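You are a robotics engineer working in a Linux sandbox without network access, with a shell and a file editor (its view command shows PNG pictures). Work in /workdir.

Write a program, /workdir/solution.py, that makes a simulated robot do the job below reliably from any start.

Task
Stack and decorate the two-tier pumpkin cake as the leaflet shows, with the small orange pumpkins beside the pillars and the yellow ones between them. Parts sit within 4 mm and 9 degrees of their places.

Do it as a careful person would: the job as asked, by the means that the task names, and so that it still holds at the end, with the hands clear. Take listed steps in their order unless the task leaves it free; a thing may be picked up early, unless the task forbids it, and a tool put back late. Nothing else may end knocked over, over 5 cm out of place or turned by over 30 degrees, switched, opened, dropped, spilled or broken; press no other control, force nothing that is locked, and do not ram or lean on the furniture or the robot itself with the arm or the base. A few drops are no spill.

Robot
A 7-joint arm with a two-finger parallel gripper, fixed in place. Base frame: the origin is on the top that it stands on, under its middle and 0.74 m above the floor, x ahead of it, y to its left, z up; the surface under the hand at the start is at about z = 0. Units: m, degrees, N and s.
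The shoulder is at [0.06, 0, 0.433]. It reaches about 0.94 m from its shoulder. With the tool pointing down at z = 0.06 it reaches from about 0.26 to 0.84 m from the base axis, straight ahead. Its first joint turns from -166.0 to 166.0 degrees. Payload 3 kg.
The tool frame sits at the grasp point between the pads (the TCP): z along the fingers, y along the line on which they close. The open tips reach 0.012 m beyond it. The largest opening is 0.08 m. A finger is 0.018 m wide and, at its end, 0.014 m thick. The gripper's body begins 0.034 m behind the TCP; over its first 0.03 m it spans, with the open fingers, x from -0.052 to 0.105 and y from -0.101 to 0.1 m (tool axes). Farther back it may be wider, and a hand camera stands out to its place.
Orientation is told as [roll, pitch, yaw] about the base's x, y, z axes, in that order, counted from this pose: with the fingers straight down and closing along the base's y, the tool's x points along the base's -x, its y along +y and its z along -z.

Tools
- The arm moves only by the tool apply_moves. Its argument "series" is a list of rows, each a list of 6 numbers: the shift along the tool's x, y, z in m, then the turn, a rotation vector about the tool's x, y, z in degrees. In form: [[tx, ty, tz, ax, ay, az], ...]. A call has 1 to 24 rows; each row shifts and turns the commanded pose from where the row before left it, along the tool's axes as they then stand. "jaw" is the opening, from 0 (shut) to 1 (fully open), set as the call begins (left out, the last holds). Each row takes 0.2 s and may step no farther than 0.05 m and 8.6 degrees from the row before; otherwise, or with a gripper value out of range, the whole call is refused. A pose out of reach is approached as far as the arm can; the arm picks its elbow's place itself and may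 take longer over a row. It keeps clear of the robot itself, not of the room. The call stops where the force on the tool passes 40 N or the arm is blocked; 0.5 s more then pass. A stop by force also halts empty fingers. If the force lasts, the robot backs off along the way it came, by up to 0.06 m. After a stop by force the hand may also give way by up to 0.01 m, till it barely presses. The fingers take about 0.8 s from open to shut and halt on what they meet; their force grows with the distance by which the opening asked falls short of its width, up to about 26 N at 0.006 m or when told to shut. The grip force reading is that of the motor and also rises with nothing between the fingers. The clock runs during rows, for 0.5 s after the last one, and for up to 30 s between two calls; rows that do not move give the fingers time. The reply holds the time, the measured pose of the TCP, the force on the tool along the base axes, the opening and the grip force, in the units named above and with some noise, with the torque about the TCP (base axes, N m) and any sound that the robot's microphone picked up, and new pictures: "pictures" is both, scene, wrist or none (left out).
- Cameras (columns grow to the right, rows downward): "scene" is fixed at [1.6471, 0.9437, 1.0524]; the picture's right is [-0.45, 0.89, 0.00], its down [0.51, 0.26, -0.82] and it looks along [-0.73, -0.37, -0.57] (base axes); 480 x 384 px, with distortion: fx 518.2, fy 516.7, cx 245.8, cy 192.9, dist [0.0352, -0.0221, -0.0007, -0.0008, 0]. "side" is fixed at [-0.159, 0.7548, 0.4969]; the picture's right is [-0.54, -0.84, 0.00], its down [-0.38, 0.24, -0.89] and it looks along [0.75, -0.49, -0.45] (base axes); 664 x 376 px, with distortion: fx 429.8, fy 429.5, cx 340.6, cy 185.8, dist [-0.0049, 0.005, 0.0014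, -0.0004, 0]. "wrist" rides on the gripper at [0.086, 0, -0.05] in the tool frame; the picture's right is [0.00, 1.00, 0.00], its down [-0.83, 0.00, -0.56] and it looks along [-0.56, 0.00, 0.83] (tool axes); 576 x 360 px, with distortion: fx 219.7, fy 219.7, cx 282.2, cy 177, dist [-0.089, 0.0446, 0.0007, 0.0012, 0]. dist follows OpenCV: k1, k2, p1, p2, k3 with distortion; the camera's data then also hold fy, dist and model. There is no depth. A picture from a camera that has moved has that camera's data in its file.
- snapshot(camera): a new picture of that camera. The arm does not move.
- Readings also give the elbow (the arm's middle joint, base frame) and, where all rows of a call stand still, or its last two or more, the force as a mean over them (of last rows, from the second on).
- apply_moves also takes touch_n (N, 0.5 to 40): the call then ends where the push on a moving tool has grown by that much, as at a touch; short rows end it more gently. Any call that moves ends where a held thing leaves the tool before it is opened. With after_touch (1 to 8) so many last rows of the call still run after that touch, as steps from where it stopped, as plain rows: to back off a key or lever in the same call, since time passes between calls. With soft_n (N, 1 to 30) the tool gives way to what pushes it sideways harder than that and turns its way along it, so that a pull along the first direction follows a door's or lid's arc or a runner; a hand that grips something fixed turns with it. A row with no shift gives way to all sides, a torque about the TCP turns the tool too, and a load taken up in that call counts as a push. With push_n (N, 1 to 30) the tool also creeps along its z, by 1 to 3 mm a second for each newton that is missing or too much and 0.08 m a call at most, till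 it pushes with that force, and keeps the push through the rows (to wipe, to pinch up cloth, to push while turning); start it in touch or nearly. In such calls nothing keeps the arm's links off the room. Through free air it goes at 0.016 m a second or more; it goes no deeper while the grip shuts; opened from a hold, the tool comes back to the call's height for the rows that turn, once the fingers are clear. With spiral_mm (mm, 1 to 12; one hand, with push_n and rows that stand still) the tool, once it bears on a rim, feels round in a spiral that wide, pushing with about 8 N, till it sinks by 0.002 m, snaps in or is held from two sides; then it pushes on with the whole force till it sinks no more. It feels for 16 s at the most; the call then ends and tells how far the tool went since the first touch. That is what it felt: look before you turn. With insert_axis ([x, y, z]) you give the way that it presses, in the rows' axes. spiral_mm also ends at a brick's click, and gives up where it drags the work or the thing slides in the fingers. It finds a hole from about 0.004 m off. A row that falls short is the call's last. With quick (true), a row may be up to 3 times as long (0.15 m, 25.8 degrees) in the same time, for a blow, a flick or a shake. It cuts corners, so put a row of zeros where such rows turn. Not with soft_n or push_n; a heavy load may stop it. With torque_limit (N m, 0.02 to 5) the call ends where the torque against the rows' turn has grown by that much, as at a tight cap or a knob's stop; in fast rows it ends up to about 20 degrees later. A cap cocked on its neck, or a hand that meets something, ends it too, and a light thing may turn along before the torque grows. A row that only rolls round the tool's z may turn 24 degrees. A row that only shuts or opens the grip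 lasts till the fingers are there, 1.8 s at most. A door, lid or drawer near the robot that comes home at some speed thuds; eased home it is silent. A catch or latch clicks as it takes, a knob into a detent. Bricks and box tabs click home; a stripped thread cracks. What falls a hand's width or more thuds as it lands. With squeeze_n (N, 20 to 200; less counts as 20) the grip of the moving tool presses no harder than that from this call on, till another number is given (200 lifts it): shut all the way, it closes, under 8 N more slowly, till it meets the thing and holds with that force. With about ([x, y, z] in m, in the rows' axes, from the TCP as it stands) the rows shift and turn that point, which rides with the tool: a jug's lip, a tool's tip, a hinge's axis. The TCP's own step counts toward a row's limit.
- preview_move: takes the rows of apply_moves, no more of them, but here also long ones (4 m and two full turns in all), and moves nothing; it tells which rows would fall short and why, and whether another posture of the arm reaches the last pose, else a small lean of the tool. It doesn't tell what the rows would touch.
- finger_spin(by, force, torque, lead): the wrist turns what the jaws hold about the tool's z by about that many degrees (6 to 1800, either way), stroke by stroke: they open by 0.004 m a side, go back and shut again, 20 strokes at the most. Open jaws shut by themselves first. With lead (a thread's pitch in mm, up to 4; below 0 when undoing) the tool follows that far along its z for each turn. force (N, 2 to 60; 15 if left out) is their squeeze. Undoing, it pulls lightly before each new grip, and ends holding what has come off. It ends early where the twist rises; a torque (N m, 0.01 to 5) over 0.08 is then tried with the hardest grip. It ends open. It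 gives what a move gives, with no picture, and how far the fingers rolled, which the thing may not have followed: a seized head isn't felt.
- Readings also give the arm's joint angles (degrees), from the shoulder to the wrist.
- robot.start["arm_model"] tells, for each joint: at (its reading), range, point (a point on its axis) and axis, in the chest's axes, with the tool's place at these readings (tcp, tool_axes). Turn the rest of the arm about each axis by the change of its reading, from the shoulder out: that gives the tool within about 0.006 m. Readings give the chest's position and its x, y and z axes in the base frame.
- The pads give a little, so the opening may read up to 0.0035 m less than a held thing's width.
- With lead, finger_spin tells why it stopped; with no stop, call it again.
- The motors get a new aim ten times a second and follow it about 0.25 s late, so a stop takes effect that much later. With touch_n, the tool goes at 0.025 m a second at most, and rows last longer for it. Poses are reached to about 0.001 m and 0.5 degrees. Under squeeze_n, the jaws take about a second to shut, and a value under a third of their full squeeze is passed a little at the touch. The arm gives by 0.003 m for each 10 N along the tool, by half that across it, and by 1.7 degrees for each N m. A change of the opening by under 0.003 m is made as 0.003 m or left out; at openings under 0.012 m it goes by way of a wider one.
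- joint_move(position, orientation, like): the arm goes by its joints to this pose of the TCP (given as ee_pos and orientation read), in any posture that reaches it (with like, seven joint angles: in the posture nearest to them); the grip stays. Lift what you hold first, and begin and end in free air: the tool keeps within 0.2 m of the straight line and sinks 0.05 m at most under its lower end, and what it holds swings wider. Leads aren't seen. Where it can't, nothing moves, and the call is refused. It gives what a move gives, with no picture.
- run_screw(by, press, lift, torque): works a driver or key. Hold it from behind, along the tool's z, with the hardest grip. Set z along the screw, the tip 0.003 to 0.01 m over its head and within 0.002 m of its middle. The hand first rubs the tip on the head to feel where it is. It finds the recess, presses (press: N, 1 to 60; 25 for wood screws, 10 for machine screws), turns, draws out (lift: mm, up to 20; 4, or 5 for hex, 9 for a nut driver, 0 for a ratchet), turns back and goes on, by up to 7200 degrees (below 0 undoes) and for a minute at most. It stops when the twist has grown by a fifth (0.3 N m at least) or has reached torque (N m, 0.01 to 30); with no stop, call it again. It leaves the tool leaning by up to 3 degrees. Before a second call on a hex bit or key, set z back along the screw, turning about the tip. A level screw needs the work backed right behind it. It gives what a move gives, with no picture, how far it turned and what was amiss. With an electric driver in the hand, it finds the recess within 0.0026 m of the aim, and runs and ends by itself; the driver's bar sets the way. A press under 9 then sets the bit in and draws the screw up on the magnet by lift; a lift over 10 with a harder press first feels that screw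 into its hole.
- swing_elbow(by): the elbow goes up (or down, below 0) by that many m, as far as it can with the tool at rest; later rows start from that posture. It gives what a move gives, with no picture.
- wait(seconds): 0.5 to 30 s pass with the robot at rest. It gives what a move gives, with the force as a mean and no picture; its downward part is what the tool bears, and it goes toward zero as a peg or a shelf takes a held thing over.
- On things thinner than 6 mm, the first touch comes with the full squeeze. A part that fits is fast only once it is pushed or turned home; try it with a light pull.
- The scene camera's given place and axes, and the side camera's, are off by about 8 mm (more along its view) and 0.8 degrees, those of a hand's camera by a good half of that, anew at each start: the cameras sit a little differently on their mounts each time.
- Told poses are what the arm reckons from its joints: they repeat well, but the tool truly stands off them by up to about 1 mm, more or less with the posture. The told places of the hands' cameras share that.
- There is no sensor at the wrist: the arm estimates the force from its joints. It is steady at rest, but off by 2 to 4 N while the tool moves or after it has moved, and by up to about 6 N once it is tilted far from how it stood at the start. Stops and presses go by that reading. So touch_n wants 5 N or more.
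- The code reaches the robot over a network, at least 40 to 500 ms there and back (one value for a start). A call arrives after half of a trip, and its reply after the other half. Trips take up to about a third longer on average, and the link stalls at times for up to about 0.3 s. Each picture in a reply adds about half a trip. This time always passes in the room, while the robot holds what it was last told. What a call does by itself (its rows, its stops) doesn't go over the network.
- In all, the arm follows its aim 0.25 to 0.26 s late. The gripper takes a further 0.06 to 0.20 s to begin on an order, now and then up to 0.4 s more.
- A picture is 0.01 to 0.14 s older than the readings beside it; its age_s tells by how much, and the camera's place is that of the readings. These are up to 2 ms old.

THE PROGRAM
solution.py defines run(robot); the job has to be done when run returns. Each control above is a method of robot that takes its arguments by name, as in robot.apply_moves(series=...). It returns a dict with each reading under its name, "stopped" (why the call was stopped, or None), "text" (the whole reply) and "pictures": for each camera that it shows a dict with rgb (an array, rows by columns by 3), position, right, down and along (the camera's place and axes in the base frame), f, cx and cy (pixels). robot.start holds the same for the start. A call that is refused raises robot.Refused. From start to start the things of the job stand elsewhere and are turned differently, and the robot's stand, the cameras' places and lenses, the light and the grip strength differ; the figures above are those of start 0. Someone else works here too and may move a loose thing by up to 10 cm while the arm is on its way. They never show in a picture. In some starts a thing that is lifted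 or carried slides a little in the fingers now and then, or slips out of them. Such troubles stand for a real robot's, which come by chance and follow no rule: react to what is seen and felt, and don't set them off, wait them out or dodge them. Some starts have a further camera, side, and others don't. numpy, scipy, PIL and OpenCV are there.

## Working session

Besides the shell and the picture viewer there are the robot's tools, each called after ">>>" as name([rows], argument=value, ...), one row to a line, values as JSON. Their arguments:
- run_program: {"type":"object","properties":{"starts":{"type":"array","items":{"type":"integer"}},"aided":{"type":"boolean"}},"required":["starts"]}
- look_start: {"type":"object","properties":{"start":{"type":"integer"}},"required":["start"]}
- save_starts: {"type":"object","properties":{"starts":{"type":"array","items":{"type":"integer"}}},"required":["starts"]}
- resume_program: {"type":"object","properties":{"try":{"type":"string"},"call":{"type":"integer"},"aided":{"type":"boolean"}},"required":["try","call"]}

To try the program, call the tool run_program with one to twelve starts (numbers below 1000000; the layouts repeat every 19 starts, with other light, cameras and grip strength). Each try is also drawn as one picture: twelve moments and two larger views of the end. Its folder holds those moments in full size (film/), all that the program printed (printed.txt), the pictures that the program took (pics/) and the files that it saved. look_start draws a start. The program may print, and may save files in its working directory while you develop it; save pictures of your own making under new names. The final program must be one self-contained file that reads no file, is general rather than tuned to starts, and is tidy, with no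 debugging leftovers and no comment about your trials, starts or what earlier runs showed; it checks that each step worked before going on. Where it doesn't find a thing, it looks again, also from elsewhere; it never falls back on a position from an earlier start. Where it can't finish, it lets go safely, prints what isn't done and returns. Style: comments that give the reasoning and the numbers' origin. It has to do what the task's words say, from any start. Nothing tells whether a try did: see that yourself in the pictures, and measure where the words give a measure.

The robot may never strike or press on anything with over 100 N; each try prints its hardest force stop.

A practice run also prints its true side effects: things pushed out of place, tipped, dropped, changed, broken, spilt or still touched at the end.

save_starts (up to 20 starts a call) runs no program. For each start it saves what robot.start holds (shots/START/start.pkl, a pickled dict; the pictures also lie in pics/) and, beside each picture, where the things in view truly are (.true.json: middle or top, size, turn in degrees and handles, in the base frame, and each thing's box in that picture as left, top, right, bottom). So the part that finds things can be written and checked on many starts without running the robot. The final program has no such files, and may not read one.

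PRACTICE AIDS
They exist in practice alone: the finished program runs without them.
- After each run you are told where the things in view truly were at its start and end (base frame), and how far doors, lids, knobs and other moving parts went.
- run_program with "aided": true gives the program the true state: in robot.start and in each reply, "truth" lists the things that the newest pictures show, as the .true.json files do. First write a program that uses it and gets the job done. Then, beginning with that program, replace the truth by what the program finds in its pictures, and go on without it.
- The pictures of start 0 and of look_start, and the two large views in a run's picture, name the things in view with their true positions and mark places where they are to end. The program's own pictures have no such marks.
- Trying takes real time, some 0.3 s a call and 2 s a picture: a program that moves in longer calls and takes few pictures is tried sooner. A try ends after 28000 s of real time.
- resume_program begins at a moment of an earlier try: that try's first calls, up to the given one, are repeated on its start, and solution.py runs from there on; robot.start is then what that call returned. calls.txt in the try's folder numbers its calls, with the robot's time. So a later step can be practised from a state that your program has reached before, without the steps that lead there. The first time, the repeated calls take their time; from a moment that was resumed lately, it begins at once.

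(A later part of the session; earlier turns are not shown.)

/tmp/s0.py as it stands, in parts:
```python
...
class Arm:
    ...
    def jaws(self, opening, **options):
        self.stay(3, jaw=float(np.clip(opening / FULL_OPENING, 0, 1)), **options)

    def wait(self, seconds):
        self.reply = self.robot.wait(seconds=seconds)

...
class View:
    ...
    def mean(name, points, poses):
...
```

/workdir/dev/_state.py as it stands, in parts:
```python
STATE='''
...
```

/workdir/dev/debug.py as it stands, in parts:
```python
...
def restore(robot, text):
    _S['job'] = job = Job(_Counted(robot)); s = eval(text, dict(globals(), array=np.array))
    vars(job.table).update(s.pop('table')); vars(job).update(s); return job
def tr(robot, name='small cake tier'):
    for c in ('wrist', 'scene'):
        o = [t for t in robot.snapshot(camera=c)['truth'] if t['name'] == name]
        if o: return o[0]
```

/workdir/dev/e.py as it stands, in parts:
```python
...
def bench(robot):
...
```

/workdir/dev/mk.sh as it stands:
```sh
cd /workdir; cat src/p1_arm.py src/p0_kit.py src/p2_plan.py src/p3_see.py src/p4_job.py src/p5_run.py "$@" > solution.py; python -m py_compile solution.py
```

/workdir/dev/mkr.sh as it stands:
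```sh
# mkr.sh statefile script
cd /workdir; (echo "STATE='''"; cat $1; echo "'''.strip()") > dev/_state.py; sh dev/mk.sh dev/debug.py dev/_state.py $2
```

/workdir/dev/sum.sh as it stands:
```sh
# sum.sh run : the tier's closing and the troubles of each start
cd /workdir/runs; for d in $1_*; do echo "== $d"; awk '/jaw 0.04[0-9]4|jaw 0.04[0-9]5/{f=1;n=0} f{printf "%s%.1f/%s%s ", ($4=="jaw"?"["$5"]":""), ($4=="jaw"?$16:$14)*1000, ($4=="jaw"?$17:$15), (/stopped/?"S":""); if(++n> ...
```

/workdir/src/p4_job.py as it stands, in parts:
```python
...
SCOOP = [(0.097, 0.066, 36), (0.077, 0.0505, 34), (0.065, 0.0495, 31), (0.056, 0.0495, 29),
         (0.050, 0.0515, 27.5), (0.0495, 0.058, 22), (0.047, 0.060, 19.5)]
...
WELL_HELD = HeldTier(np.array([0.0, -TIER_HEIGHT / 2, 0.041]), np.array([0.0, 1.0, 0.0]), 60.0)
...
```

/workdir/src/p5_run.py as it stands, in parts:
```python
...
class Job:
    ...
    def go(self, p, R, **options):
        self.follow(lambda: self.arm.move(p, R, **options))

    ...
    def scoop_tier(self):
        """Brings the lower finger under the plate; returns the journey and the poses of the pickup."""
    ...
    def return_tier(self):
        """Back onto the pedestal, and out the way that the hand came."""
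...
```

```bash
cd /workdir; sh dev/sum.sh 165 | cut -c1-420; cat dev/e3.py
```

```text
== 165_start14

  187 c117 TROUBLE in come_over the thing is not in the fingers pic 19
  268 c161 TROUBLE in pick no orange pumpkin was found within reach pic 32
  316 c181 TROUBLE in pick no orange pumpkin was found within reach pic 42
  366 c201 TROUBLE in pick no orange pumpkin was found within reach pic 52
  414 c221 TROUBLE in pick no orange pumpkin was found within reach pic 62
== 165_start23
[0.0474]45.3/5.0S 47.4/1.3 47.4/1.6 47.4/1.6 47.4/1.6 47.4/1.8 47.4/1.7 47.4/1.6 47.7/1.8 [0.0550]54.6/0.2 54.6/0.4 [0.0800]79.8/0.1 
[0.0444]45.0/0.6S 45.0/1.6 45.0/0.8 45.0/1.1 45.0/1.8 45.0/1.4 43.2/3.0 43.2/2.0 43.2/1.9 [0.0550]55.2/0.6 55.2/0.1 [0.0800]80.1/0.0 

  516 c275 TROUBLE in stack_tier the small tier sits loosely in the grip pic 38
  633 c331 TROUBLE in stack_tier the small tier sits loosely in the grip pic 46
  754 c384 TROUBLE in stack_tier the small tier is not where it was pic 55
  811 c405 TROUBLE in stack_tier the small tier is not where it was pic 62
== 165_start26
[0.0474]46.5/4.9S 46.2/4.2 46.2/4.0 46.2/4.2 46.2/4.3 46.2/4.6 46.2/3.8 46.2/4.7 46.5/4.8 46.5/4.7 46.5/5.4 46.5/5.0 46.5/5.1 46.5/5.2 46.5/5.6 46.5/4.5 46.5/5.0 46.5/5.0 46.5/4.9 46.5/4.4 46.5/4.7 46.5/4.8 46.5/3.9 46.5/4.8 46.5/4.5 46.5/5.0 46.5/5.0 
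(-0.6 -27. 37.7;0.1 57.3 0.4) (-0.5 -27. 37.8;-0. 57.3 0.5) (-0.6 -27. 37.7;0.1 57.3 0.5) (-0.5 -27. 37.8;0. 57.3 0.6) (0.5 -27.2 38.2;-0. 57.3 0.3) 
== 165_start27

  149 c98 TROUBLE in set_in the pillar did not go into its hole pic 14
  211 c139 TROUBLE in set_in the pillar did not go into its hole pic 21
  246 c159 TROUBLE in pick the pillar is not where it was pic 26
  265 c170 TROUBLE in pick the pillar is not where it was pic 31
== 165_start30
[0.0474]47.1/2.8S 47.1/3.6 47.1/3.1 47.1/3.1 47.1/3.3 47.1/3.1 47.1/3.4 47.1/3.0 47.4/4.5 47.4/4.2 47.4/4.0 47.4/4.6 47.4/4.6 47.4/4.3 47.4/4.4 47.4/4.7 47.4/3.9 47.4/4.5 47.4/4.1 47.4/4.1 47.4/4.3 47.4/4.2 47.4/4.4 47.4/4.7 47.4/4.4 47.4/4.2 47.4/4.4 
(0.3 -26.9 39.2;0.1 57.3 0.6) (0.2 -27. 39.1;0. 57.3 0.9) (0.1 -27.2 39.1;0.1 57.3 0.9) (0.3 -27.2 39. ;0. 57.3 1. ) (-0.4 -27.2 40.1;-0.2 57.3 1.2) 
== 165_start31
[0.0474]47.9/3.3 47.9/2.6 47.9/2.2 47.9/3.1 47.9/3.0 47.9/2.8 47.9/2.3 47.9/2.8 48.6/3.6 48.3/3.5 48.3/3.9 48.3/3.2 48.3/3.4 48.3/3.5 48.3/4.0 48.3/3.8 48.3/4.0 48.3/3.2 48.3/4.1 48.3/3.3 48.3/3.5 48.3/3.1 48.3/3.7 48.3/3.7 48.3/3.5 48.3/4.0 48.3/3.6 
(-0.6 -26.9 39.6;0. 57.3 0.9) (-0.8 -27.1 39. ;-0.1 57.3 0.9) (-0.7 -27. 39. ;-0. 57.3 0.9) (-0.4 -27.4 39.2;-0. 57.3 1. ) (-2.2 -27.4 39. ;0. 57.3 1.3) 
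def tier_rep(job,base,az):
    arm=job.arm; e=heading(az)
    def rep(tag):
        pic=arm.picture(); t=[t for t in arm.reply['truth'] if t['name']=='small cake tier'][0]
        a=np.radians(t['tilt']); e=unit(at_height(-arm.R[:,2],0)); ax=np.cos(a)*UP-np.sin(a)*e; c=t['centre']-0.021*ax
        f=fit_tier(View(pic,job.mount,[posed(b,arm.p,arm.R) for b in finger_balls(arm.width)]),c,ax,squashed=max(0,1-arm.width/0.054))
        if f: c,ax=f[:2]
        print(tag,'' if f else 'nofit','tilt %.1f roll %.1f yaw %d'%(np.degrees(np.arcsin(-ax@e)),np.degrees(np.arcsin(ax@np.cross(UP,e))),t['yaw']),arm.R.T@(c-arm.p)*1e3,'%.1f/%.1f'%(arm.width*1e3,arm.squeeze),'S' if arm.reply['stopped'] else '',flush=True)
        return (arm.R.T@(c-arm.p))[2]
    return rep
def trials(robot,cases,lift=True):
    global SANDWICH
    job=restore(robot,STATE); arm=job.arm; table=job.table
    base=[table.board.middle]; rep=tier_rep(job,base,0)
    job.check_hold=lambda: None
    best=job.planner.best; cache={}
    def cbest(ways,ob,least=0.001):
        if least!=0.0005: return best(ways,ob,least)
        if not cache: cache[0]=best(ways,ob,least)
        return cache[0]
    job.planner.best=cbest
    def st(): return '%.1f/%.1f%s'%(arm.width*1e3,arm.squeeze,'S' if arm.reply['stopped'] else '')
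    for case in cases:
        SCOOP[-1]=(0.047,case[1]/1e3,case[2]); SANDWICH=case[0]/1e3
        try: journey,poses=job.scoop_tier()
        except Trouble: return
        base[0]=table.board.middle
        o=[case,'over %.1f'%((table.tier-table.board.middle)@heading(journey.azimuth)*1e3)]
        arm.move(*poses[len(SCOOP)],jaw=SANDWICH/.08,squeeze_n=20); o.append(st()); time.sleep(2.5); arm.reply=job.robot.apply_moves(series=[[0.0]*6]); o.append(st())
        print(*o,end=' '); depth=rep('')
        if lift and depth<0.046:
            o=[]; job.held=WELL_HELD._replace(offset=journey.offset)
            for pose in poses[len(SCOOP)+1:-1]: arm.move(*pose,step=0.004,turn=1.5); o.append(st())
            arm.stay(8); o.append(st())
            rep('    '+' '.join(o))
            job.go(*poses[len(SCOOP)+1],step=0.005); job.go(*poses[len(SCOOP)],step=0.003,turn=1.5)
        job.held=None; arm.jaws(0.08,squeeze_n=200)
        for pose in poses[len(SCOOP)-1::-1]: job.go(*pose,step=0.005 if pose is not poses[0] else 0.02,turn=2)
def bench(robot):
    job=restore(robot,STATE); arm=job.arm; table=job.table
    base=[table.cake.middle]; rep=tier_rep(job,base,0); job.check_hold=lambda: None
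    def st(): return '%.1f/%.1f%s'%(arm.width*1e3,arm.squeeze,'S'+arm.reply['stopped'][15] if arm.reply['stopped'] else '')
    pillar=min(table.cake.yaw+np.array([0,120,240]),key=lambda a:abs(wrap(a-150)))
    P=stack_poses(WELL_HELD._replace(middle=np.array([0,-0.028,0.040]),axis=turned('x',3)@[0,1,0]),table.cake,pillar)
    def enter():
        arm.jaws(0.08); job.travel(job.plan([Way(0,[P[-1]],[hand_balls(0.08)])],table.obstacles(),'x'))
        job.go(*P[-2]); job.follow(lambda: arm.align(*P[-3]))
        for i in range(len(P)-4,len(LOWER)-2,-1): job.go(*P[i],step=0.003,turn=1.5)
    def call(rows,**k):
        t=arm.reply['clock']; arm.reply=job.robot.apply_moves(series=rows,**k); return '%.1f:'%(arm.reply['clock']-t)+st()
    return job,arm,P,rep,st,enter,call
def pedestal(robot,cases,scoops=3):
    job=restore(robot,STATE); arm=job.arm; table=job.table; job.check_hold=lambda: None; Z=[0.0]*6
    best=job.planner.best; cache={}
    def cbest(ways,ob,least=0.001):
        if least!=0.0005: return best(ways,ob,least)
        if not cache: cache[0]=best(ways,ob,least)
        return cache[0]
    job.planner.best=cbest
    def st(): return '%.1f/%.1f%s'%(arm.width*1e3,arm.squeeze,'S' if arm.reply['stopped'] else '')
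    def call(rows,**k): arm.reply=job.robot.apply_moves(series=rows,**k); return st()
    def depth():
        t=tr(job.robot); return (arm.R.T@(t['centre']-arm.p))[2]*1e3
    cases=list(cases); less=0
    for s in range(scoops):
        try: journey,poses=job.scoop_tier()
        except Trouble: return
        job.go(*poses[len(SCOOP)])
        while cases:
            w,sq=cases.pop(0); print('%g,%d'%(w-less,sq),call([Z],jaw=(w-less)/80,squeeze_n=sq),call([Z]),end=' '); f=arm.squeeze; d=depth(); print('d%.0f'%d,end=' | ')
            call([Z],jaw=1,squeeze_n=200)
            if f<3: less+=4
            if d>42 or less>4: break
        print()
        for pose in poses[len(SCOOP)-1::-1]: job.go(*pose,step=0.005 if pose is not poses[0] else 0.02,turn=2)
        if not cases or less>4: return
def at_part(robot,kind):
    job=restore(robot,STATE); arm=job.arm; table=job.table
    spot=[s for k,s in table.waiting if k is kind][0]
    way=job.planner.best(pick_ways(kind,spot),table.obstacles(skip=spot)); arm.jaws(kind.opening); job.travel(way)
    f=find_parts(job.view(),kind,grid(spot,0.006,0.003),1); poses=[(p+f[0][1]-spot,R) for p,R in way.poses]
    job.go(*poses[1]); job.go(*poses[2],step=0.008)
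    def call(rows,**k): arm.reply=job.robot.apply_moves(series=rows,**k); return '%.0f%s'%(arm.squeeze,'S' if arm.reply['stopped'] else '')
    return job,arm,call
def laws(robot,cases,n=5):
    job=restore(robot,STATE); arm=job.arm; table=job.table; Z=[0.0]*6
    def call(rows,**k): arm.reply=job.robot.apply_moves(series=rows,**k); return '%.0f%s'%(arm.squeeze,'S' if arm.reply['stopped'] else '')
    for kind,ws in cases:
        way,spot=[(w,s) for w,s in ((job.planner.best(pick_ways(kind,s),table.obstacles(skip=s)),s) for k,s in table.waiting if k is kind) if w][0]
        arm.jaws(kind.opening); job.travel(way)
        f=find_parts(job.view(),kind,grid(spot,0.006,0.003),1); poses=[(p+f[0][1]-spot,R) for p,R in way.poses]
        job.go(*poses[1]); job.go(*poses[2],step=0.008)
        for w in ws:
            o=[]
            for i in range(n):
                call([Z],jaw=(w+12+i)/80,squeeze_n=200); o.append(call([Z],jaw=w/80)+','+call([Z]*3))
            print(w,'%.1f'%(arm.width*1e3),*o)
        arm.jaws(kind.opening); job.go(*poses[0])
def stairs(robot,plans,n=8):
    job,arm,P,rep,st,enter,call=bench(robot); Z=[0.0]*6
    def c(rows,**k): arm.reply=job.robot.apply_moves(series=rows,**k); return '%.1f/%.0f%s'%(arm.width*1e3,arm.squeeze,'S' if arm.reply['stopped'] else '')
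    enter(); less=0
    for plan in plans:
        print(plan)
        for i in range(n):
            c([Z],jaw=1,squeeze_n=200); o=[]
            for w in plan:
                w,sq=w if isinstance(w,tuple) else (w,200)
                o.append(c([Z],jaw=(w-less)/80,squeeze_n=sq)); arm.wait(1.0)
            o.append(c([Z])); print(' '.join(o),end=' | ' if i%2==0 else '\n',flush=True)
            if arm.squeeze<3.6:
                less+=round(5.7-arm.squeeze); print('DENT',less)
                if less>9: return
def cage(robot,cases,over=0.010,reach=0.047):
    global OVERHANG
    OVERHANG=over; SCOOP[4:]=[(reach,0.0508,27.5),(reach+0.0003,0.058,22),(reach,0.061,19.5)]
    job=restore(robot,STATE); arm=job.arm; table=job.table
    rep=tier_rep(job,None,0); job.check_hold=lambda: None
    best=job.planner.best; cache={}
    def cbest(ways,ob,least=0.001):
        if least!=0.0005: return best(ways,ob,least)
        if not cache: cache[0]=best(ways,ob,least)
        return cache[0]
    job.planner.best=cbest
    def st(): return '%.1f/%.1f%s'%(arm.width*1e3,arm.squeeze,'S' if arm.reply['stopped'] else '')
    for w in cases:
        try: journey,poses=job.scoop_tier()
        except Trouble: return
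        job.go(*poses[len(SCOOP)]); arm.jaws(w/1e3); a=st(); arm.wait(1)
        rep('%g over %.1f %s'%(w,(table.tier-table.board.middle)@heading(journey.azimuth)*1e3,a))
        job.held=WELL_HELD._replace(offset=journey.offset); az=journey.azimuth; p=poses[len(SCOOP)][0]
        for pose in poses[len(SCOOP)+1:-1]: job.go(*pose,step=0.004,turn=1.5)
        if rep('   14')>0.06: return
        job.go(p+0.07*UP,sideways(az,0),step=0.006,turn=2); rep('    0')
        job.go(p+0.03*UP,sideways(az,14),step=0.006,turn=2); job.go(p+0.025*UP,sideways(az,20),step=0.006,turn=2); arm.wait(3)
        if rep('   20')>0.06: return
        job.go(*poses[len(SCOOP)+1],step=0.005); job.go(*poses[len(SCOOP)],step=0.003,turn=1.5)
        job.held=None; arm.jaws(0.08,squeeze_n=200)
        for pose in poses[len(SCOOP)-1::-1]: job.go(*pose,step=0.005 if pose is not poses[0] else 0.02,turn=2)
def scan(robot,plans,n=12):
    job,arm,P,rep,st,enter,call=bench(robot); Z=[0.0]*6
    def c(rows,**k): arm.reply=job.robot.apply_moves(series=rows,**k); return '%.1f%s'%(arm.width*1e3,'S' if arm.reply['stopped'] else '')
    enter(); less=0; ref=None
    for w,sq in plans:
        print(w,sq,end=': ')
        for i in range(n):
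            c([Z],jaw=1,squeeze_n=200); a=c([Z],jaw=(w-less)/80,squeeze_n=sq); arm.wait(1.0); F=[]
            for k in range(3): c([Z]); F.append(arm.squeeze)
            h=arm.width*1e3+np.mean(F)/0.75; ref=ref or h
            print('%s>%.1f/%.1f'%(a,arm.width*1e3,np.mean(F)),end=' ',flush=True)
            if h<ref-1.6:
                less+=round(ref-h); ref=h; print('DENT',less)
                if less>7: return
        print()
```

```bash
cd /workdir/runs; for d in $(ls -d 1[2-6]?_start* | awk -F_ '!s[$1]++'); do echo "$d: $(awk '/^def run\(robot\)/{c++; s=""} c>0{s=s $0 " "} END{print s}' $d/solution.py | tr -s ' ' | cut -c16-215)"; done | grep -v "Job(_Counted(robot)); t0" | tail -32
```

```text
132_start11:  job,arm,P,rep,st,enter,call=bench(robot); Z=[0.0]*6; J=lambda mm: mm/80 def opened(w=80): call([Z],jaw=J(w),squeeze_n=200) res=[] for w in np.arange(43.0,45.7,0.2): opened(); call([Z],jaw=J(w)); res.
133_start2:  job,arm,P,rep,st,enter,call=bench(robot); Z=[0.0]*6; J=lambda mm: mm/80; M=[0,0.003,0,0,0,0]; N=[0,-0.003,0,0,0,0] def opened(w=80): call([Z],jaw=J(w),squeeze_n=200) o=[] for i in range(8): opened();
134_start0:  pedestal(robot,[(44,200)]*10) 
135_start12:  pedestal(robot,[(44,200)]*10) 
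136_start0:  job=restore(robot,STATE); arm=job.arm; job.check_hold=lambda: None; Z=[0.0]*6 r=robot.preview_move(series=[Z]); print(list(r), r['text'][:300]) journey,poses=job.scoop_tier(); job.go(*poses[len(SCOOP
137_start11:  job,arm,P,rep,st,enter,call=bench(robot); Z=[0.0]*6; J=lambda mm: mm/80 def opened(w=80): call([Z],jaw=J(w),squeeze_n=200) o=[] for i in range(6): opened(); o.append(call([Z],jaw=J(62))) print('free'
138_start0:  job=restore(robot,STATE) try: job.seat_tier(job.take_tier()) L('tier', _tier(job)) except Trouble as e: print('TROUBLE',e) 
139_start0:  job=restore(robot,STATE); arm,table=job.arm,job.table arm.jaws(0.08,squeeze_n=200); job.measure_tier(); job.overhang_tier(table.board.yaw+60) O=table.board.middle; C=table.tier; az=table.board.yaw+49
140_start2:  job=restore(robot,STATE); arm,table=job.arm,job.table; c=at_height(table.cake.middle,PILLAR_TOP) az=90; e=heading(az); R=sideways(az,6) def P(b,w,up=0): return c+0.068*e+up*UP+R@[0,w/2,b-0.012],R arm
141_start2:  job=restore(robot,STATE); arm,table=job.arm,job.table; c=at_height(table.cake.middle,PILLAR_TOP) az=90; e=heading(az); R=sideways(az,6) def P(b,w,up=0): return c+0.068*e+up*UP+R@[0,w/2,b-0.012],R arm
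142_start11:  job=restore(robot,STATE); arm=job.arm; table=job.table; job.check_hold=lambda: None; Z=[0.0]*6 rep=tier_rep(job,None,0) journey,poses=job.scoop_tier(); job.go(*poses[len(SCOOP)]); rep('before') t=arm
143_start11:  job,arm,call=at_part(robot,PILLAR); Z=[0.0]*6 for w in (15,14.5,14,13,11): o=[] for i in range(14): call([Z],jaw=(30+i%7)/80,squeeze_n=200); o.append(call([Z],jaw=w/80)+','+call([Z]*3)) print(w,'%.1f
144_start0:  job=restore(robot,STATE); arm=job.arm; table=job.table; Z=[0.0]*6 def call(rows,**k): arm.reply=job.robot.apply_moves(series=rows,**k); return '%.1f/%.0f%s'%(arm.width*1e3,arm.squeeze,'S' if arm.repl
145_start2:  job,arm,P,rep,st,enter,call=bench(robot); Z=[0.0]*6 def c(rows,**k): arm.reply=job.robot.apply_moves(series=rows,**k); return '%.1f/%.1f%s'%(arm.width*1e3,arm.squeeze,'S' if arm.reply['stopped'] else
146_start11:  job,arm,P,rep,st,enter,call=bench(robot); Z=[0.0]*6 def c(rows,**k): arm.reply=job.robot.apply_moves(series=rows,**k); return '%.1f/%.0f%s'%(arm.width*1e3,arm.squeeze,'S' if arm.reply['stopped'] else
147_start11:  laws(robot,((ORANGE,(24,23,22)),(LARGE,(44,43,42,41)))) 
148_start2:  laws(robot,((PILLAR,(14,13,12,10,8)),(ORANGE,(24,23,22)),(LARGE,(43,42,41,38))),4) 
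149_start2:  job,arm,_=at_part(robot,LARGE); Z=[0.0]*6; p,R=arm.aim def call(rows,**k): arm.reply=job.robot.apply_moves(series=rows,**k); return '%.1f/%.0f%s'%(arm.width*1e3,arm.squeeze,'S' if arm.reply['stopped'
150_start2:  job,arm,_=at_part(robot,LARGE); Z=[0.0]*6; p,R=arm.aim def call(rows,**k): arm.reply=job.robot.apply_moves(series=rows,**k) for w,d in ((43,0.8),(43,-0.8),(43,0.8),(43,-0.8),(43,0.8),(43,-0.8),(42,0.
151_start2:  job,arm,_=at_part(robot,LARGE); Z=[0.0]*6; p,R=arm.aim def call(rows,**k): arm.reply=job.robot.apply_moves(series=rows,**k); return '%.1f/%.0f%s'%(arm.width*1e3,arm.squeeze,'S' if arm.reply['stopped'
152_start11:  stairs(robot,[(51,45),(51,48,45),(52,44)],10) 
153_start11:  cage(robot,[50,51,51,52]) 
154_start11:  scan(robot,[(50,200),(49,200),(48,20),(48,200),(47,200)],10) 
155_start11:  scan(robot,[(47,20)],50) 
156_start19:  _S['job']=job=Job(_Counted(robot)); arm=job.arm; table=job.table; Z=[0.0]*6 def c(rows,**k): arm.reply=job.robot.apply_moves(series=rows,**k); return '%.1f/%.1f%s'%(arm.width*1e3,arm.squeeze,'S' if a
158_start11:  job,arm,P,rep,st,enter,call=bench(robot); Z=[0.0]*6; rng=np.random.default_rng(0) def c(rows,**k): arm.reply=job.robot.apply_moves(series=rows,**k); return arm.width*1e3,arm.squeeze,bool(arm.reply['s
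159_start11:  job,arm,P,rep,st,enter,call=bench(robot); Z=[0.0]*6; rng=np.random.default_rng(0) def c(rows,**k): arm.reply=job.robot.apply_moves(series=rows,**k); return arm.width*1e3,arm.squeeze,bool(arm.reply['s
160_start2:  job,arm,P,rep,st,enter,call=bench(robot); Z=[0.0]*6; rng=np.random.default_rng(0) def c(rows,**k): arm.reply=job.robot.apply_moves(series=rows,**k); return arm.width*1e3,arm.squeeze,bool(arm.reply['s
161_start11:  job,arm,P,rep,st,enter,call=bench(robot); Z=[0.0]*6; rng=np.random.default_rng(0) def c(rows,**k): arm.reply=job.robot.apply_moves(series=rows,**k); return arm.width*1e3,arm.squeeze,bool(arm.reply['s
162_start11:  Z=[0.0]*6 def c(w,**k): return robot.apply_moves(series=[Z],jaw=w/80,**k)['grip_width']*1e3 c(40) print('steps',*['%.1f'%(c(w)-w) for w in (80,76,72,68,64,60,56,52,48,44,48,52,56,60,64,68,72,76,80)])
163_start11:  job,arm,P,rep,st,enter,call=bench(robot); Z=[0.0]*6 def c(rows,**k): arm.reply=job.robot.apply_moves(series=rows,**k); return arm.width*1e3,arm.squeeze,bool(arm.reply['stopped']) print(c([Z],jaw=0,sq
164_start20:  job,arm,P,rep,st,enter,call=bench(robot); Z=[0.0]*6 def c(rows,**k): arm.reply=job.robot.apply_moves(series=rows,**k); return arm.width*1e3,arm.squeeze,bool(arm.reply['stopped']) c([Z],jaw=0,squeeze_
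```

```bash
cd /workdir; ls runs/165_start23 runs/165_start26 runs/165_start30 | grep "take_tier\|start"; cat >> dev/e3.py <<'E'
def ped2(robot,plans,scoops=4):
    job=restore(robot,STATE); arm=job.arm; table=job.table; job.check_hold=lambda: None; Z=[0.0]*6
    best=job.planner.best; cache={}
    def cbest(ways,ob,least=0.001):
        if least!=0.0005: return best(ways,ob,least)
        if not cache: cache[0]=best(ways,ob,least)
        return cache[0]
    job.planner.best=cbest
    def c(rows,**k): arm.reply=job.robot.apply_moves(series=rows,**k); return '%.1f%s'%(arm.width*1e3,'S' if arm.reply['stopped'] else '')
    def depth():
        t=tr(job.robot); return (arm.R.T@(t['centre']-arm.p))[2]*1e3
    plans=list(plans); less=0
    for s in range(scoops):
        try: journey,poses=job.scoop_tier()
        except Trouble: return
        while plans:
            plan=plans.pop(0); o=[]
            for w in plan:
                o.append('%g>'%(w-less)+c([Z],jaw=(w-less)/80)); arm.wait(1.0); F=[]
                for k in range(3): s=c([Z]); F.append(arm.squeeze)
                o[-1]+=',%s/%.1f'%(s,np.mean(F))
            h=arm.width*1e3+np.mean(F)/0.6; d=depth(); print(*o,'h%.0f d%.0f'%(h,d),flush=True)
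            c([Z],jaw=1)
            if h<51.3-less: less=round(53-h)
            if d>43 or less>5: break
        for pose in poses[len(SCOOP)-1::-1]: job.go(*pose,step=0.005 if pose is not poses[0] else 0.02,turn=2)
        if not plans or less>5: return
E
cp dev/e3.py dev/e.py; cat >> dev/e.py <<'E'
def run(robot):
    Z=[0.0]*6
    def c(w): return '%g>%.1f'%(w,robot.apply_moves(series=[Z]*2,jaw=w/80)['grip_width']*1e3)
    c(0)
    for seq in ((80,55,54,53.6,53.2),(80,55,53.4,52.4,51),(80,55,52.8,53.4,54.2,55),(80,55.45,53.9,53.4,53)):
        print(*[c(w) for w in seq])
    ped2(robot,[(51.45,)]*4+[(53.45,51.4)]*4+[(50.45,48.4)]*8)
E
sh dev/mkr.sh runs/165_start23/$(ls runs/165_start23 | grep take_tier | head -1) dev/e.py
```

```text
runs/165_start23:
state240_take_tier.txt
state296_take_tier.txt
state352_take_tier.txt
state395_take_tier.txt
runs/165_start26:
state242_take_tier.txt
runs/165_start30:
state240_take_tier.txt
```

>>> resume_program(try="165_start23", call=240, aided=true)

```text
start 23: the program ran to its end; ended at 897 s after 255 calls; force stops 0; side effects: none; picture: runs/166_start23/film.png
truly, at the start (base frame, m): cake pillar middle [0.699, 0.398, 0.07], turned 180.0 degrees; cake pillar middle [0.764, 0.398, 0.07], turned 180.0 degrees; cake pillar middle [0.829, 0.397, 0.07], turned 180.0 degrees; small sugar pumpkin middle [0.262, 0.381, 0.036], turned 177.0 degrees; small sugar pumpkin middle [0.197, 0.384, 0.036], turned 177.0 degrees; small sugar pumpkin middle [0.194, 0.319, 0.036], turned 177.0 degrees; small sugar pumpkin middle [0.259, 0.316, 0.036], turned 177.0 degrees; small sugar pumpkin middle [0.132, 0.387, 0.036], turned 177.0 degrees; small sugar pumpkin middle [0.129, 0.322, 0.036], turned 177.0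 degrees; small cake tier middle [0.763, 0.248, 0.073], turned 180.0 degrees; large sugar pumpkin middle [0.23, 0.223, 0.041], turned 177.0 degrees; cinnamon stick middle [0.145, 0.227, 0.032], turned 177.0 degrees; cake leaflet middle [0.504, -0.032, 0.133], turned 176.0 degrees; large cake tier middle [0.465, 0.255, 0.039], turned -180.0 degrees
truly, at the end (base frame, m): cake pillar middle [0.426, 0.277, 0.07], turned -115.0 degrees; cake pillar middle [0.465, 0.21, 0.07], turned -96.0 degrees; cake pillar middle [0.504, 0.277, 0.07], turned -119.0 degrees; small sugar pumpkin middle [0.394, 0.296, 0.08], turned 177.0 degrees; small sugar pumpkin middle [0.394, 0.214, 0.08], turned 148.0 degrees; small sugar pumpkin middle [0.535, 0.295, 0.08], turned 173.0 degrees; small sugar pumpkin middle [0.535, 0.215, 0.08], turned 132.0 degrees; small sugar pumpkin middle [0.465, 0.173, 0.08], turned 27.0 degrees; small sugar pumpkin middle [0.464, 0.336, 0.08], turned 142.0 degrees; small cake tier middle [0.768, 0.251, 0.072], turned -178.0 degrees; large sugar pumpkin middle [0.23, 0.223, 0.041], turned 177.0 degrees; cinnamon stick middle [0.145, 0.227, 0.032], turned 177.0 degrees; tier board middle [0.763, 0.283, 0.026], turned 180.0 degrees; large cake tier middle [0.465, 0.255, 0.039], turned 180.0 degrees; cake leaflet middle [0.504, -0.032, 0.133], turned 176.0 degrees
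80>79.5 55>54.6 54>54.6 53.6>54.6 53.2>54.6
80>79.5 55>54.6 53.4>54.6 52.4>51.6 51>51.6
80>79.5 55>54.6 52.8>51.6 53.4>51.6 54.2>54.6 55>54.6
80>79.5 55.45>55.5 53.9>55.5 53.4>52.5 53>52.5
51.45>49.5S,51.3/1.5 h54 d40
51.45>49.5S,50.1/1.4 h52 d45
51.45>51.3S,51.3/1.0 h53 d37
51.45>49.5S,51.6/1.0 h53 d42
53.45>51.9,51.9/0.9 51.4>51.9,51.9/1.1 h54 d46
53.45>52.5S,52.5/0.8 51.4>51.0,51.0/1.3 h53 d37
53.45>53.1S,53.1/0.9 51.4>50.7,50.7/1.6 h53 d42
53.45>53.4,53.4/0.8 51.4>50.7,50.7/1.7 h54 d45
50.45>48.0S,49.8/1.7 48.4>47.7,47.7/3.4 h53 d39
50.45>48.0S,50.7/1.4 48.4>47.4,47.4/2.7 h52 d45
```

```bash
cd /workdir; cat >> dev/e3.py <<'E'
def steps(robot,decs,n=6):
    job,arm,P,rep,st,enter,call=bench(robot); Z=[0.0]*6; rng=np.random.default_rng(1)
    def c(rows,**k): arm.reply=job.robot.apply_moves(series=rows,**k); return '%.1f%s'%(arm.width*1e3,'S' if arm.reply['stopped'] else '')
    enter(); less=0
    for dec in decs:
        print(dec)
        for i in range(n):
            c([Z],jaw=1); o=[c([Z],jaw=(55.5-less+rng.uniform(0,1.5))/80)]
            for k in range(3):
                a=c([Z],jaw=(arm.width*1e3-dec)/80); b=c([Z]*3); o.append(a if a==b else a+'>'+b)
            F=[]
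            for k in range(3): c([Z]); F.append(arm.squeeze)
            h=arm.width*1e3+np.mean(F)/0.6
            print(*o,'%.1f'%np.mean(F),end=' | ' if i%3<2 else '\n',flush=True)
            if h<51.3-less:
                less=round(53-h); print('DENT',less)
                if less>7: return
E
cp dev/e3.py dev/e.py; cat >> dev/e.py <<'E'
def run(robot): steps(robot,(2.2,2.0,2.4),9)
E
ls runs/092_start11 | grep state29; sh dev/mkr.sh runs/092_start11/state292_add_part.txt dev/e.py
```

```text
state292_add_part.txt
```

>>> resume_program(try="092_start11", call=292, aided=true)

```text
start 11: the program ran to its end; ended at 1005 s after 309 calls; force stops 0; side effects: cake upper broken; cake upper is still touched; picture: runs/167_start11/film.png
truly, at the start (base frame, m): cake pillar middle [0.687, 0.38, 0.07], turned -169.0 degrees; cake pillar middle [0.751, 0.393, 0.07], turned -169.0 degrees; cake pillar middle [0.814, 0.406, 0.07], turned -169.0 degrees; small sugar pumpkin middle [0.223, 0.401, 0.036], turned -174.0 degrees; small sugar pumpkin middle [0.158, 0.394, 0.036], turned -174.0 degrees; small sugar pumpkin middle [0.165, 0.329, 0.036], turned -174.0 degrees; small sugar pumpkin middle [0.23, 0.336, 0.036], turned -174.0 degrees; small sugar pumpkin middle [0.093, 0.387, 0.036], turned -174.0 degrees; small sugar pumpkin middle [0.1, 0.322, 0.036], turned -174.0 degrees; small cake tier middle [0.781, 0.246, 0.073], turned -169.0 degrees; large sugar pumpkin middle [0.215, 0.239, 0.041], turned -174.0 degrees; cinnamon stick middle [0.13, 0.23, 0.032], turned -174.0 degrees; large cake tier middle [0.465, 0.255, 0.039], turned -180.0 degrees; cake leaflet middle [0.449, -0.026, 0.133], turned 178.0 degrees
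truly, at the end (base frame, m): cake pillar middle [0.465, 0.21, 0.07], turned -46.0 degrees; cake pillar middle [0.504, 0.278, 0.07], turned -113.0 degrees; cake pillar middle [0.425, 0.278, 0.07], turned -112.0 degrees; small sugar pumpkin middle [0.464, 0.174, 0.08], turned 6.0 degrees; small sugar pumpkin middle [0.535, 0.215, 0.08], turned 81.0 degrees; small sugar pumpkin middle [0.394, 0.295, 0.08], turned 172.0 degrees; small sugar pumpkin middle [0.464, 0.336, 0.08], turned -164.0 degrees; small sugar pumpkin middle [0.535, 0.295, 0.08], turned 147.0 degrees; small sugar pumpkin middle [0.394, 0.215, 0.08], turned 66.0 degrees; small cake tier middle [0.455, 0.262, 0.156], turned -176.0 degrees; large sugar pumpkin middle [0.215, 0.239, 0.041], turned -174.0 degrees; cinnamon stick middle [0.13, 0.23, 0.032], turned -174.0 degrees; large cake tier middle [0.465, 0.255, 0.039], turned -180.0 degrees; cake leaflet middle [0.449, -0.026, 0.133], turned 178.0 degrees; tier board middle [0.774, 0.281, 0.026], turned -169.0 degrees; decoration board middle [0.17, 0.285, 0.017], turned -174.0 degrees
2.2
56.2 53.4 50.0 47.2S>47.2 4.7 | 57.2 54.4 52.8>52.4S 49.8S>49.8 2.5 | 56.0 53.2 50.4S>51.2 49.2 2.0
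57.2 54.2 51.6 49.0S>48.8 1.9 | 56.0 53.2 50.4 48.2 2.1 | 56.0 53.2 50.6 48.6 1.7
56.8 54.0 51.2 48.8S>48.6 1.5 | DENT 2
53.8 51.0 48.8 47.2 1.8 | 54.0 51.2 48.6>48.4 45.2 3.1
2.0
54.0 51.2 48.4 45.2 3.0 | 55.2 52.2 49.6>49.4 46.8S>46.8 1.7 | 54.0 51.2 48.4 46.0S>45.8 1.8
DENT 4
52.0 49.2 46.8S>46.8 44.4S>44.4 2.8 | 53.2 50.2 47.6S>47.6 45.2S>45.2 2.4 | 52.0 49.2 47.2 44.8S>44.8 2.9
52.0 49.4>49.2 45.8 43.6S>43.6 3.3 | 52.0 49.2 46.6S>46.4 44.2S>44.2 2.6 | 52.0 49.2 45.8 43.6S>43.6 3.0
2.4
52.0 49.2 46.8 43.6S>43.6 4.1 | 52.0 49.2 45.6 42.6S>42.6 3.9 | 52.8 50.0 46.0S>47.6 49.6S>45.6 2.7
52.0 49.2 45.8S>45.8 44.0S>42.8 2.3 | DENT 6
50.0 47.2 43.8 40.6 3.8 | 50.8 48.0 44.4S>44.4 41.2 3.3
51.2 48.2 45.6S>45.6 42.2S>42.2 2.9 | 51.2 48.2 45.6S>45.6 42.2 3.0 | 50.0 47.2 43.8 40.8S>40.8 4.1
```

```bash
cd /workdir/runs; for s in 23 26 30 31; do echo "$s: $(awk '$4=="jaw"{printf "%g>%g ", $5*1000, $16*1000}' 165_start$s/all.txt | cut -c1-700)"; done; echo; awk '$4=="jaw"{printf "%g>%g ", $5*1000, $16*1000}' 166_start23/all.txt | cut -c200-900; echo; head -3 166_start23/all.txt; grep -h -A12 "162" /dev/null; cat 162_start11/printed.txt 162_start23/printed.txt | cut -c1-300
```

```text
23: 36>35.7 0>15.6 32>31.5 36>35.4 0>15 32>31.8 36>36 0>15 32>31.8 40>39.9 0>23.7 36>35.7 40>39.9 0>24 36>36 40>39.9 0>24 36>35.7 40>39.9 0>23.7 36>35.7 40>39.9 0>24 36>36 40>39.9 0>24 36>36 80>80.1 16>16.5 80>79.8 0>0 80>79.8 47.4>45.3 55>54.6 80>79.8 80>79.8 16>15.6 80>79.8 0>0 80>79.5 44.4>45 55>55.2 80>80.1 80>80.1 16>15.6 80>79.8 16>15.9 80>80.1 0>0 80>79.8 80>79.8 0>0 80>80.1 
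26: 36>36 0>15.4 32>32.2 36>36.4 0>14.7 32>31.8 36>35.7 0>15.7 32>31.8 40>39.5 0>24.1 36>36 40>40.3 0>24.1 36>36 40>40.3 0>24.1 36>36 40>40.3 0>24.1 36>36 40>40.3 0>24.1 36>36 40>40.3 0>24.1 36>36 80>79.4 16>15.7 80>79.4 0>0 80>79.4 47.4>46.5 80>80.1 60>59.8 0>43.4 56>56.3 20>20.6 0>5.9 20>19.9 
30: 36>36 0>14.6 32>32.5 36>36.6 0>14.6 32>32.5 36>36.6 0>15.2 32>32.2 40>40 0>23.9 36>35.7 40>39.7 0>23.9 36>35.7 40>39.7 0>23.6 36>35.7 40>39.7 0>23.9 36>35.7 40>39.7 0>23.9 36>35.7 40>39.7 0>23.9 36>35.7 80>80 16>15.5 80>80 0>0 80>79.7 47.4>47.1 80>80 60>60.1 0>42.5 56>55.5 20>19.5 0>5.9 20>20.1 
31: 36>36 0>15.7 32>31.8 36>35.7 0>15 32>32.2 36>36 0>15.7 32>31.8 40>39.5 0>24.1 36>36 40>39.9 0>23.8 36>36 40>39.9 0>24.1 36>36 40>39.9 0>24.1 36>36 40>39.9 0>24.1 36>36 40>39.9 0>23.8 36>36 80>79.8 16>15.7 80>79.8 16>16.1 80>80.1 0>0 80>80.1 47.4>47.9 80>80.1 60>59.8 0>43.4 56>56 20>19.9 0>5.9 20>19.9 

 80>79.8 53.5>52.5 51.4>51 80>80.1 53.5>53.1 51.4>50.7 80>77.1 53.5>53.4 51.4>50.7 80>79.8 80>79.8 16>16.2 80>79.5 0>0 80>79.8 50.5>48 48.4>47.7 80>79.8 50.5>48 48.4>47.4 80>80.1 

1 apply 3 jaw 0.0800 480.6 [0.4641, 0.3007, 0.2328] [-0.1, 17.9, 89.9] [2.1, 1.0, 2.1] 0.0795 0.1 
2 joint 0  484.5 [0.7408, 0.2816, 0.239] [0.0, 12.9, 179.7] [-0.3, -0.2, 1.0] 0.0795 0.0 
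3 apply 1  485.7 [0.7408, 0.2817, 0.2393] [0.0, 12.9, -179.8] [0.4, -0.3, 2.0] 0.0795 0.1 
steps 0.0 0.0 0.0 0.0 0.0 0.0 0.0 0.0 0.0 0.0 0.0 0.0 0.0 0.0 0.0 0.0 0.0 0.0 0.0
200 0.0>46.0:+0.0 0.0>46.1:-0.1 0.0>46.2:-0.2 0.0>46.3:-0.3 0.0>46.4:-0.4 0.0>46.5:-0.5 0.0>46.6:+0.4 0.0>46.7:+0.3 0.0>46.8:+0.2 0.0>46.9:+0.1 0.0>47.0:-0.0 0.0>47.1:-0.1 0.0>47.2:-0.2 0.0>47.3:-0.3 0.0>47.4:-0.4 0.0>47.5:+0.5 0.0>47.6:+0.4 0.0>47.7:+0.3 0.0>47.8:+0.2 0.0>47.9:+0.1 0.0>48.0:-0.0 0.
20 0.0>46.0:+0.2 0.0>46.1:-1.1 0.0>46.2:+1.8 0.0>46.3:+1.7 0.0>46.4:+1.8 0.0>46.5:+1.5 0.0>46.6:+1.6 0.0>46.7:+1.7 0.0>46.8:+1.2 0.0>46.9:+1.3 0.0>47.0:-0.0 0.0>47.1:-0.1 0.0>47.2:-0.0 0.0>47.3:-0.3 0.0>47.4:-0.2 0.0>47.5:+0.5 0.0>47.6:+0.4 0.0>47.7:+1.5 0.0>47.8:+0.2 0.0>47.9:+0.1 0.0>48.0:-0.0 0.0
steps 0.1 -0.1 0.0 0.1 -0.1 0.0 0.1 -0.1 0.0 0.1 0.0 -0.1 0.1 0.0 -0.1 0.1 0.0 -0.1 0.1
200 0.1>46.0:-0.1 0.1>46.1:-0.2 0.1>46.2:-0.3 0.1>46.3:-0.4 0.1>46.4:-0.5 0.1>46.5:-0.6 0.1>46.6:+0.5 0.1>46.7:+0.4 0.1>46.8:+0.3 0.1>46.9:+0.2 0.1>47.0:+0.1 0.1>47.1:-0.0 0.1>47.2:-0.1 0.1>47.3:-0.2 0.1>47.4:-0.3 0.1>47.5:+0.5 0.1>47.6:+0.4 0.1>47.7:+0.3 0.1>47.8:+0.2 0.1>47.9:+0.1 0.1>48.0:-0.0 0.
20 0.1>46.0:+0.2 0.1>46.1:+0.1 0.1>46.2:-0.0 0.1>46.3:-0.1 0.1>46.4:-0.2 0.1>46.5:-0.6 0.1>46.6:+0.5 0.1>46.7:-0.5 0.1>46.8:+0.3 0.1>46.9:+0.2 0.1>47.0:+0.1 0.1>47.1:+0.3 0.1>47.2:-0.1 0.1>47.3:+0.1 0.1>47.4:+2.7 0.1>47.5:+2.6 0.1>47.6:+0.4 0.1>47.7:-0.6 0.1>47.8:+2.3 0.1>47.9:-0.5 0.1>48.0:+0.3 0.1
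```

```bash
cd /workdir; cat >> dev/e3.py <<'E'
def phase(arm,opening):
    def reached(o): arm.jaws(0.08); arm.jaws(o); return arm.width
    low,high=opening,opening+0.001; base=reached(low)
    for _ in range(4):
        mid=(low+high)/2
        if reached(mid)>base+0.0005: high=mid
        else: low=mid
    arm.jaws(0.08); return low-0.00003,base
def ped3(robot,ws):
    job=restore(robot,STATE); arm=job.arm; table=job.table; job.check_hold=lambda: None; Z=[0.0]*6
    best=job.planner.best; cache={}
    def cbest(ways,ob,least=0.001):
        if least!=0.0005: return best(ways,ob,least)
        if not cache: cache[0]=best(ways,ob,least)
        return cache[0]
    job.planner.best=cbest
    def c(rows,**k): arm.reply=job.robot.apply_moves(series=rows,**k); return '%.1f%s'%(arm.width*1e3,'S' if arm.reply['stopped'] else '')
    less=0; jaws=arm.jaws; got={}
    def myjaws(o,**k):
        if o==0: got['o']=phase(arm,(got['w']-less)/1e3)
        else: jaws(o,**k)
    arm.jaws=myjaws
    global fit_tier
    ft=fit_tier; fit_tier=lambda v,m,a,squashed=0: ft(v,m,a,squashed=less/54+0.01)
    for w in ws:
        got['w']=w
        try: journey,poses=job.scoop_tier()
        except Trouble: return
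        o,base=got['o']; a=c([Z]*3,jaw=o/.08); arm.wait(1.0); F=[]
        for k in range(4): s=c([Z]); F.append(arm.squeeze)
        h=arm.width*1e3+np.mean(F)/0.6
        print('%.2f(%.1f)>%s,%s/%.1f h%.0f'%(o*1e3,base*1e3,a,s,np.mean(F),h),end=' | ',flush=True)
        if h<51.3-less: less=round(53-h)
        if less>7: return
        job.held=WELL_HELD; job.origin=poses[:len(SCOOP)+1]; job.return_tier()
E
cp dev/e3.py dev/e.py; cat >> dev/e.py <<'E'
def run(robot): ped3(robot,[51,51,50,49,47,47,47,47,47,47])
E
sh dev/mkr.sh runs/165_start23/state240_take_tier.txt dev/e.py
```

```text
(no output)
```

>>> resume_program(try="165_start23", call=240, aided=true)

```text
start 23: the program ran to its end; ended at 1481 s after 532 calls; force stops 0; side effects: none; picture: runs/168_start23/film.png
truly, at the start (base frame, m): cake pillar middle [0.699, 0.398, 0.07], turned 180.0 degrees; cake pillar middle [0.764, 0.398, 0.07], turned 180.0 degrees; cake pillar middle [0.829, 0.397, 0.07], turned 180.0 degrees; small sugar pumpkin middle [0.262, 0.381, 0.036], turned 177.0 degrees; small sugar pumpkin middle [0.197, 0.384, 0.036], turned 177.0 degrees; small sugar pumpkin middle [0.194, 0.319, 0.036], turned 177.0 degrees; small sugar pumpkin middle [0.259, 0.316, 0.036], turned 177.0 degrees; small sugar pumpkin middle [0.132, 0.387, 0.036], turned 177.0 degrees; small sugar pumpkin middle [0.129, 0.322, 0.036], turned 177.0 degrees; small cake tier middle [0.763, 0.248, 0.073], turned 180.0 degrees; large sugar pumpkin middle [0.23, 0.223, 0.041], turned 177.0 degrees; cinnamon stick middle [0.145, 0.227, 0.032], turned 177.0 degrees; cake leaflet middle [0.504, -0.032, 0.133], turned 176.0 degrees; large cake tier middle [0.465, 0.255, 0.039], turned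 -180.0 degrees
truly, at the end (base frame, m): cake pillar middle [0.426, 0.277, 0.07], turned -115.0 degrees; cake pillar middle [0.465, 0.21, 0.07], turned -96.0 degrees; cake pillar middle [0.504, 0.277, 0.07], turned -119.0 degrees; small sugar pumpkin middle [0.394, 0.296, 0.08], turned 177.0 degrees; small sugar pumpkin middle [0.394, 0.214, 0.08], turned 148.0 degrees; small sugar pumpkin middle [0.535, 0.295, 0.08], turned 173.0 degrees; small sugar pumpkin middle [0.535, 0.215, 0.08], turned 132.0 degrees; small sugar pumpkin middle [0.465, 0.173, 0.08], turned 27.0 degrees; small sugar pumpkin middle [0.464, 0.336, 0.08], turned 142.0 degrees; small cake tier middle [0.763, 0.248, 0.073], turned -180.0 degrees; large sugar pumpkin middle [0.23, 0.223, 0.041], turned 177.0 degrees; cinnamon stick middle [0.145, 0.227, 0.032], turned 177.0 degrees; tier board middle [0.763, 0.283, 0.026], turned 180.0 degrees; large cake tier middle [0.465, 0.255, 0.039], turned 180.0 degrees; cake leaflet middle [0.504, -0.032, 0.133], turned 176.0 degrees
51.09(50.7)>49.5S,51.3/1.4 h54 | 50.97(50.4)>49.5S,49.5/2.1 h53 | 50.47(50.1)>50.4S,50.4/1.4 h53 | 49.41(48.9)>47.4S,49.2/1.9 h52 | 47.41(47.1)>45.0S,47.1/2.6 h51 | 47.41(47.1)>45.6S,46.8/3.5 h53 | 47.28(46.8)>45.9S,45.9/4.1 h53 | 47.03(46.5)>45.9S,45.9/4.0 h53 | 47.41(47.1)>48.0,47.7/3.1 h53 | 47.16(46.8)>46.2S,46.2/3.7 h52 |
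```

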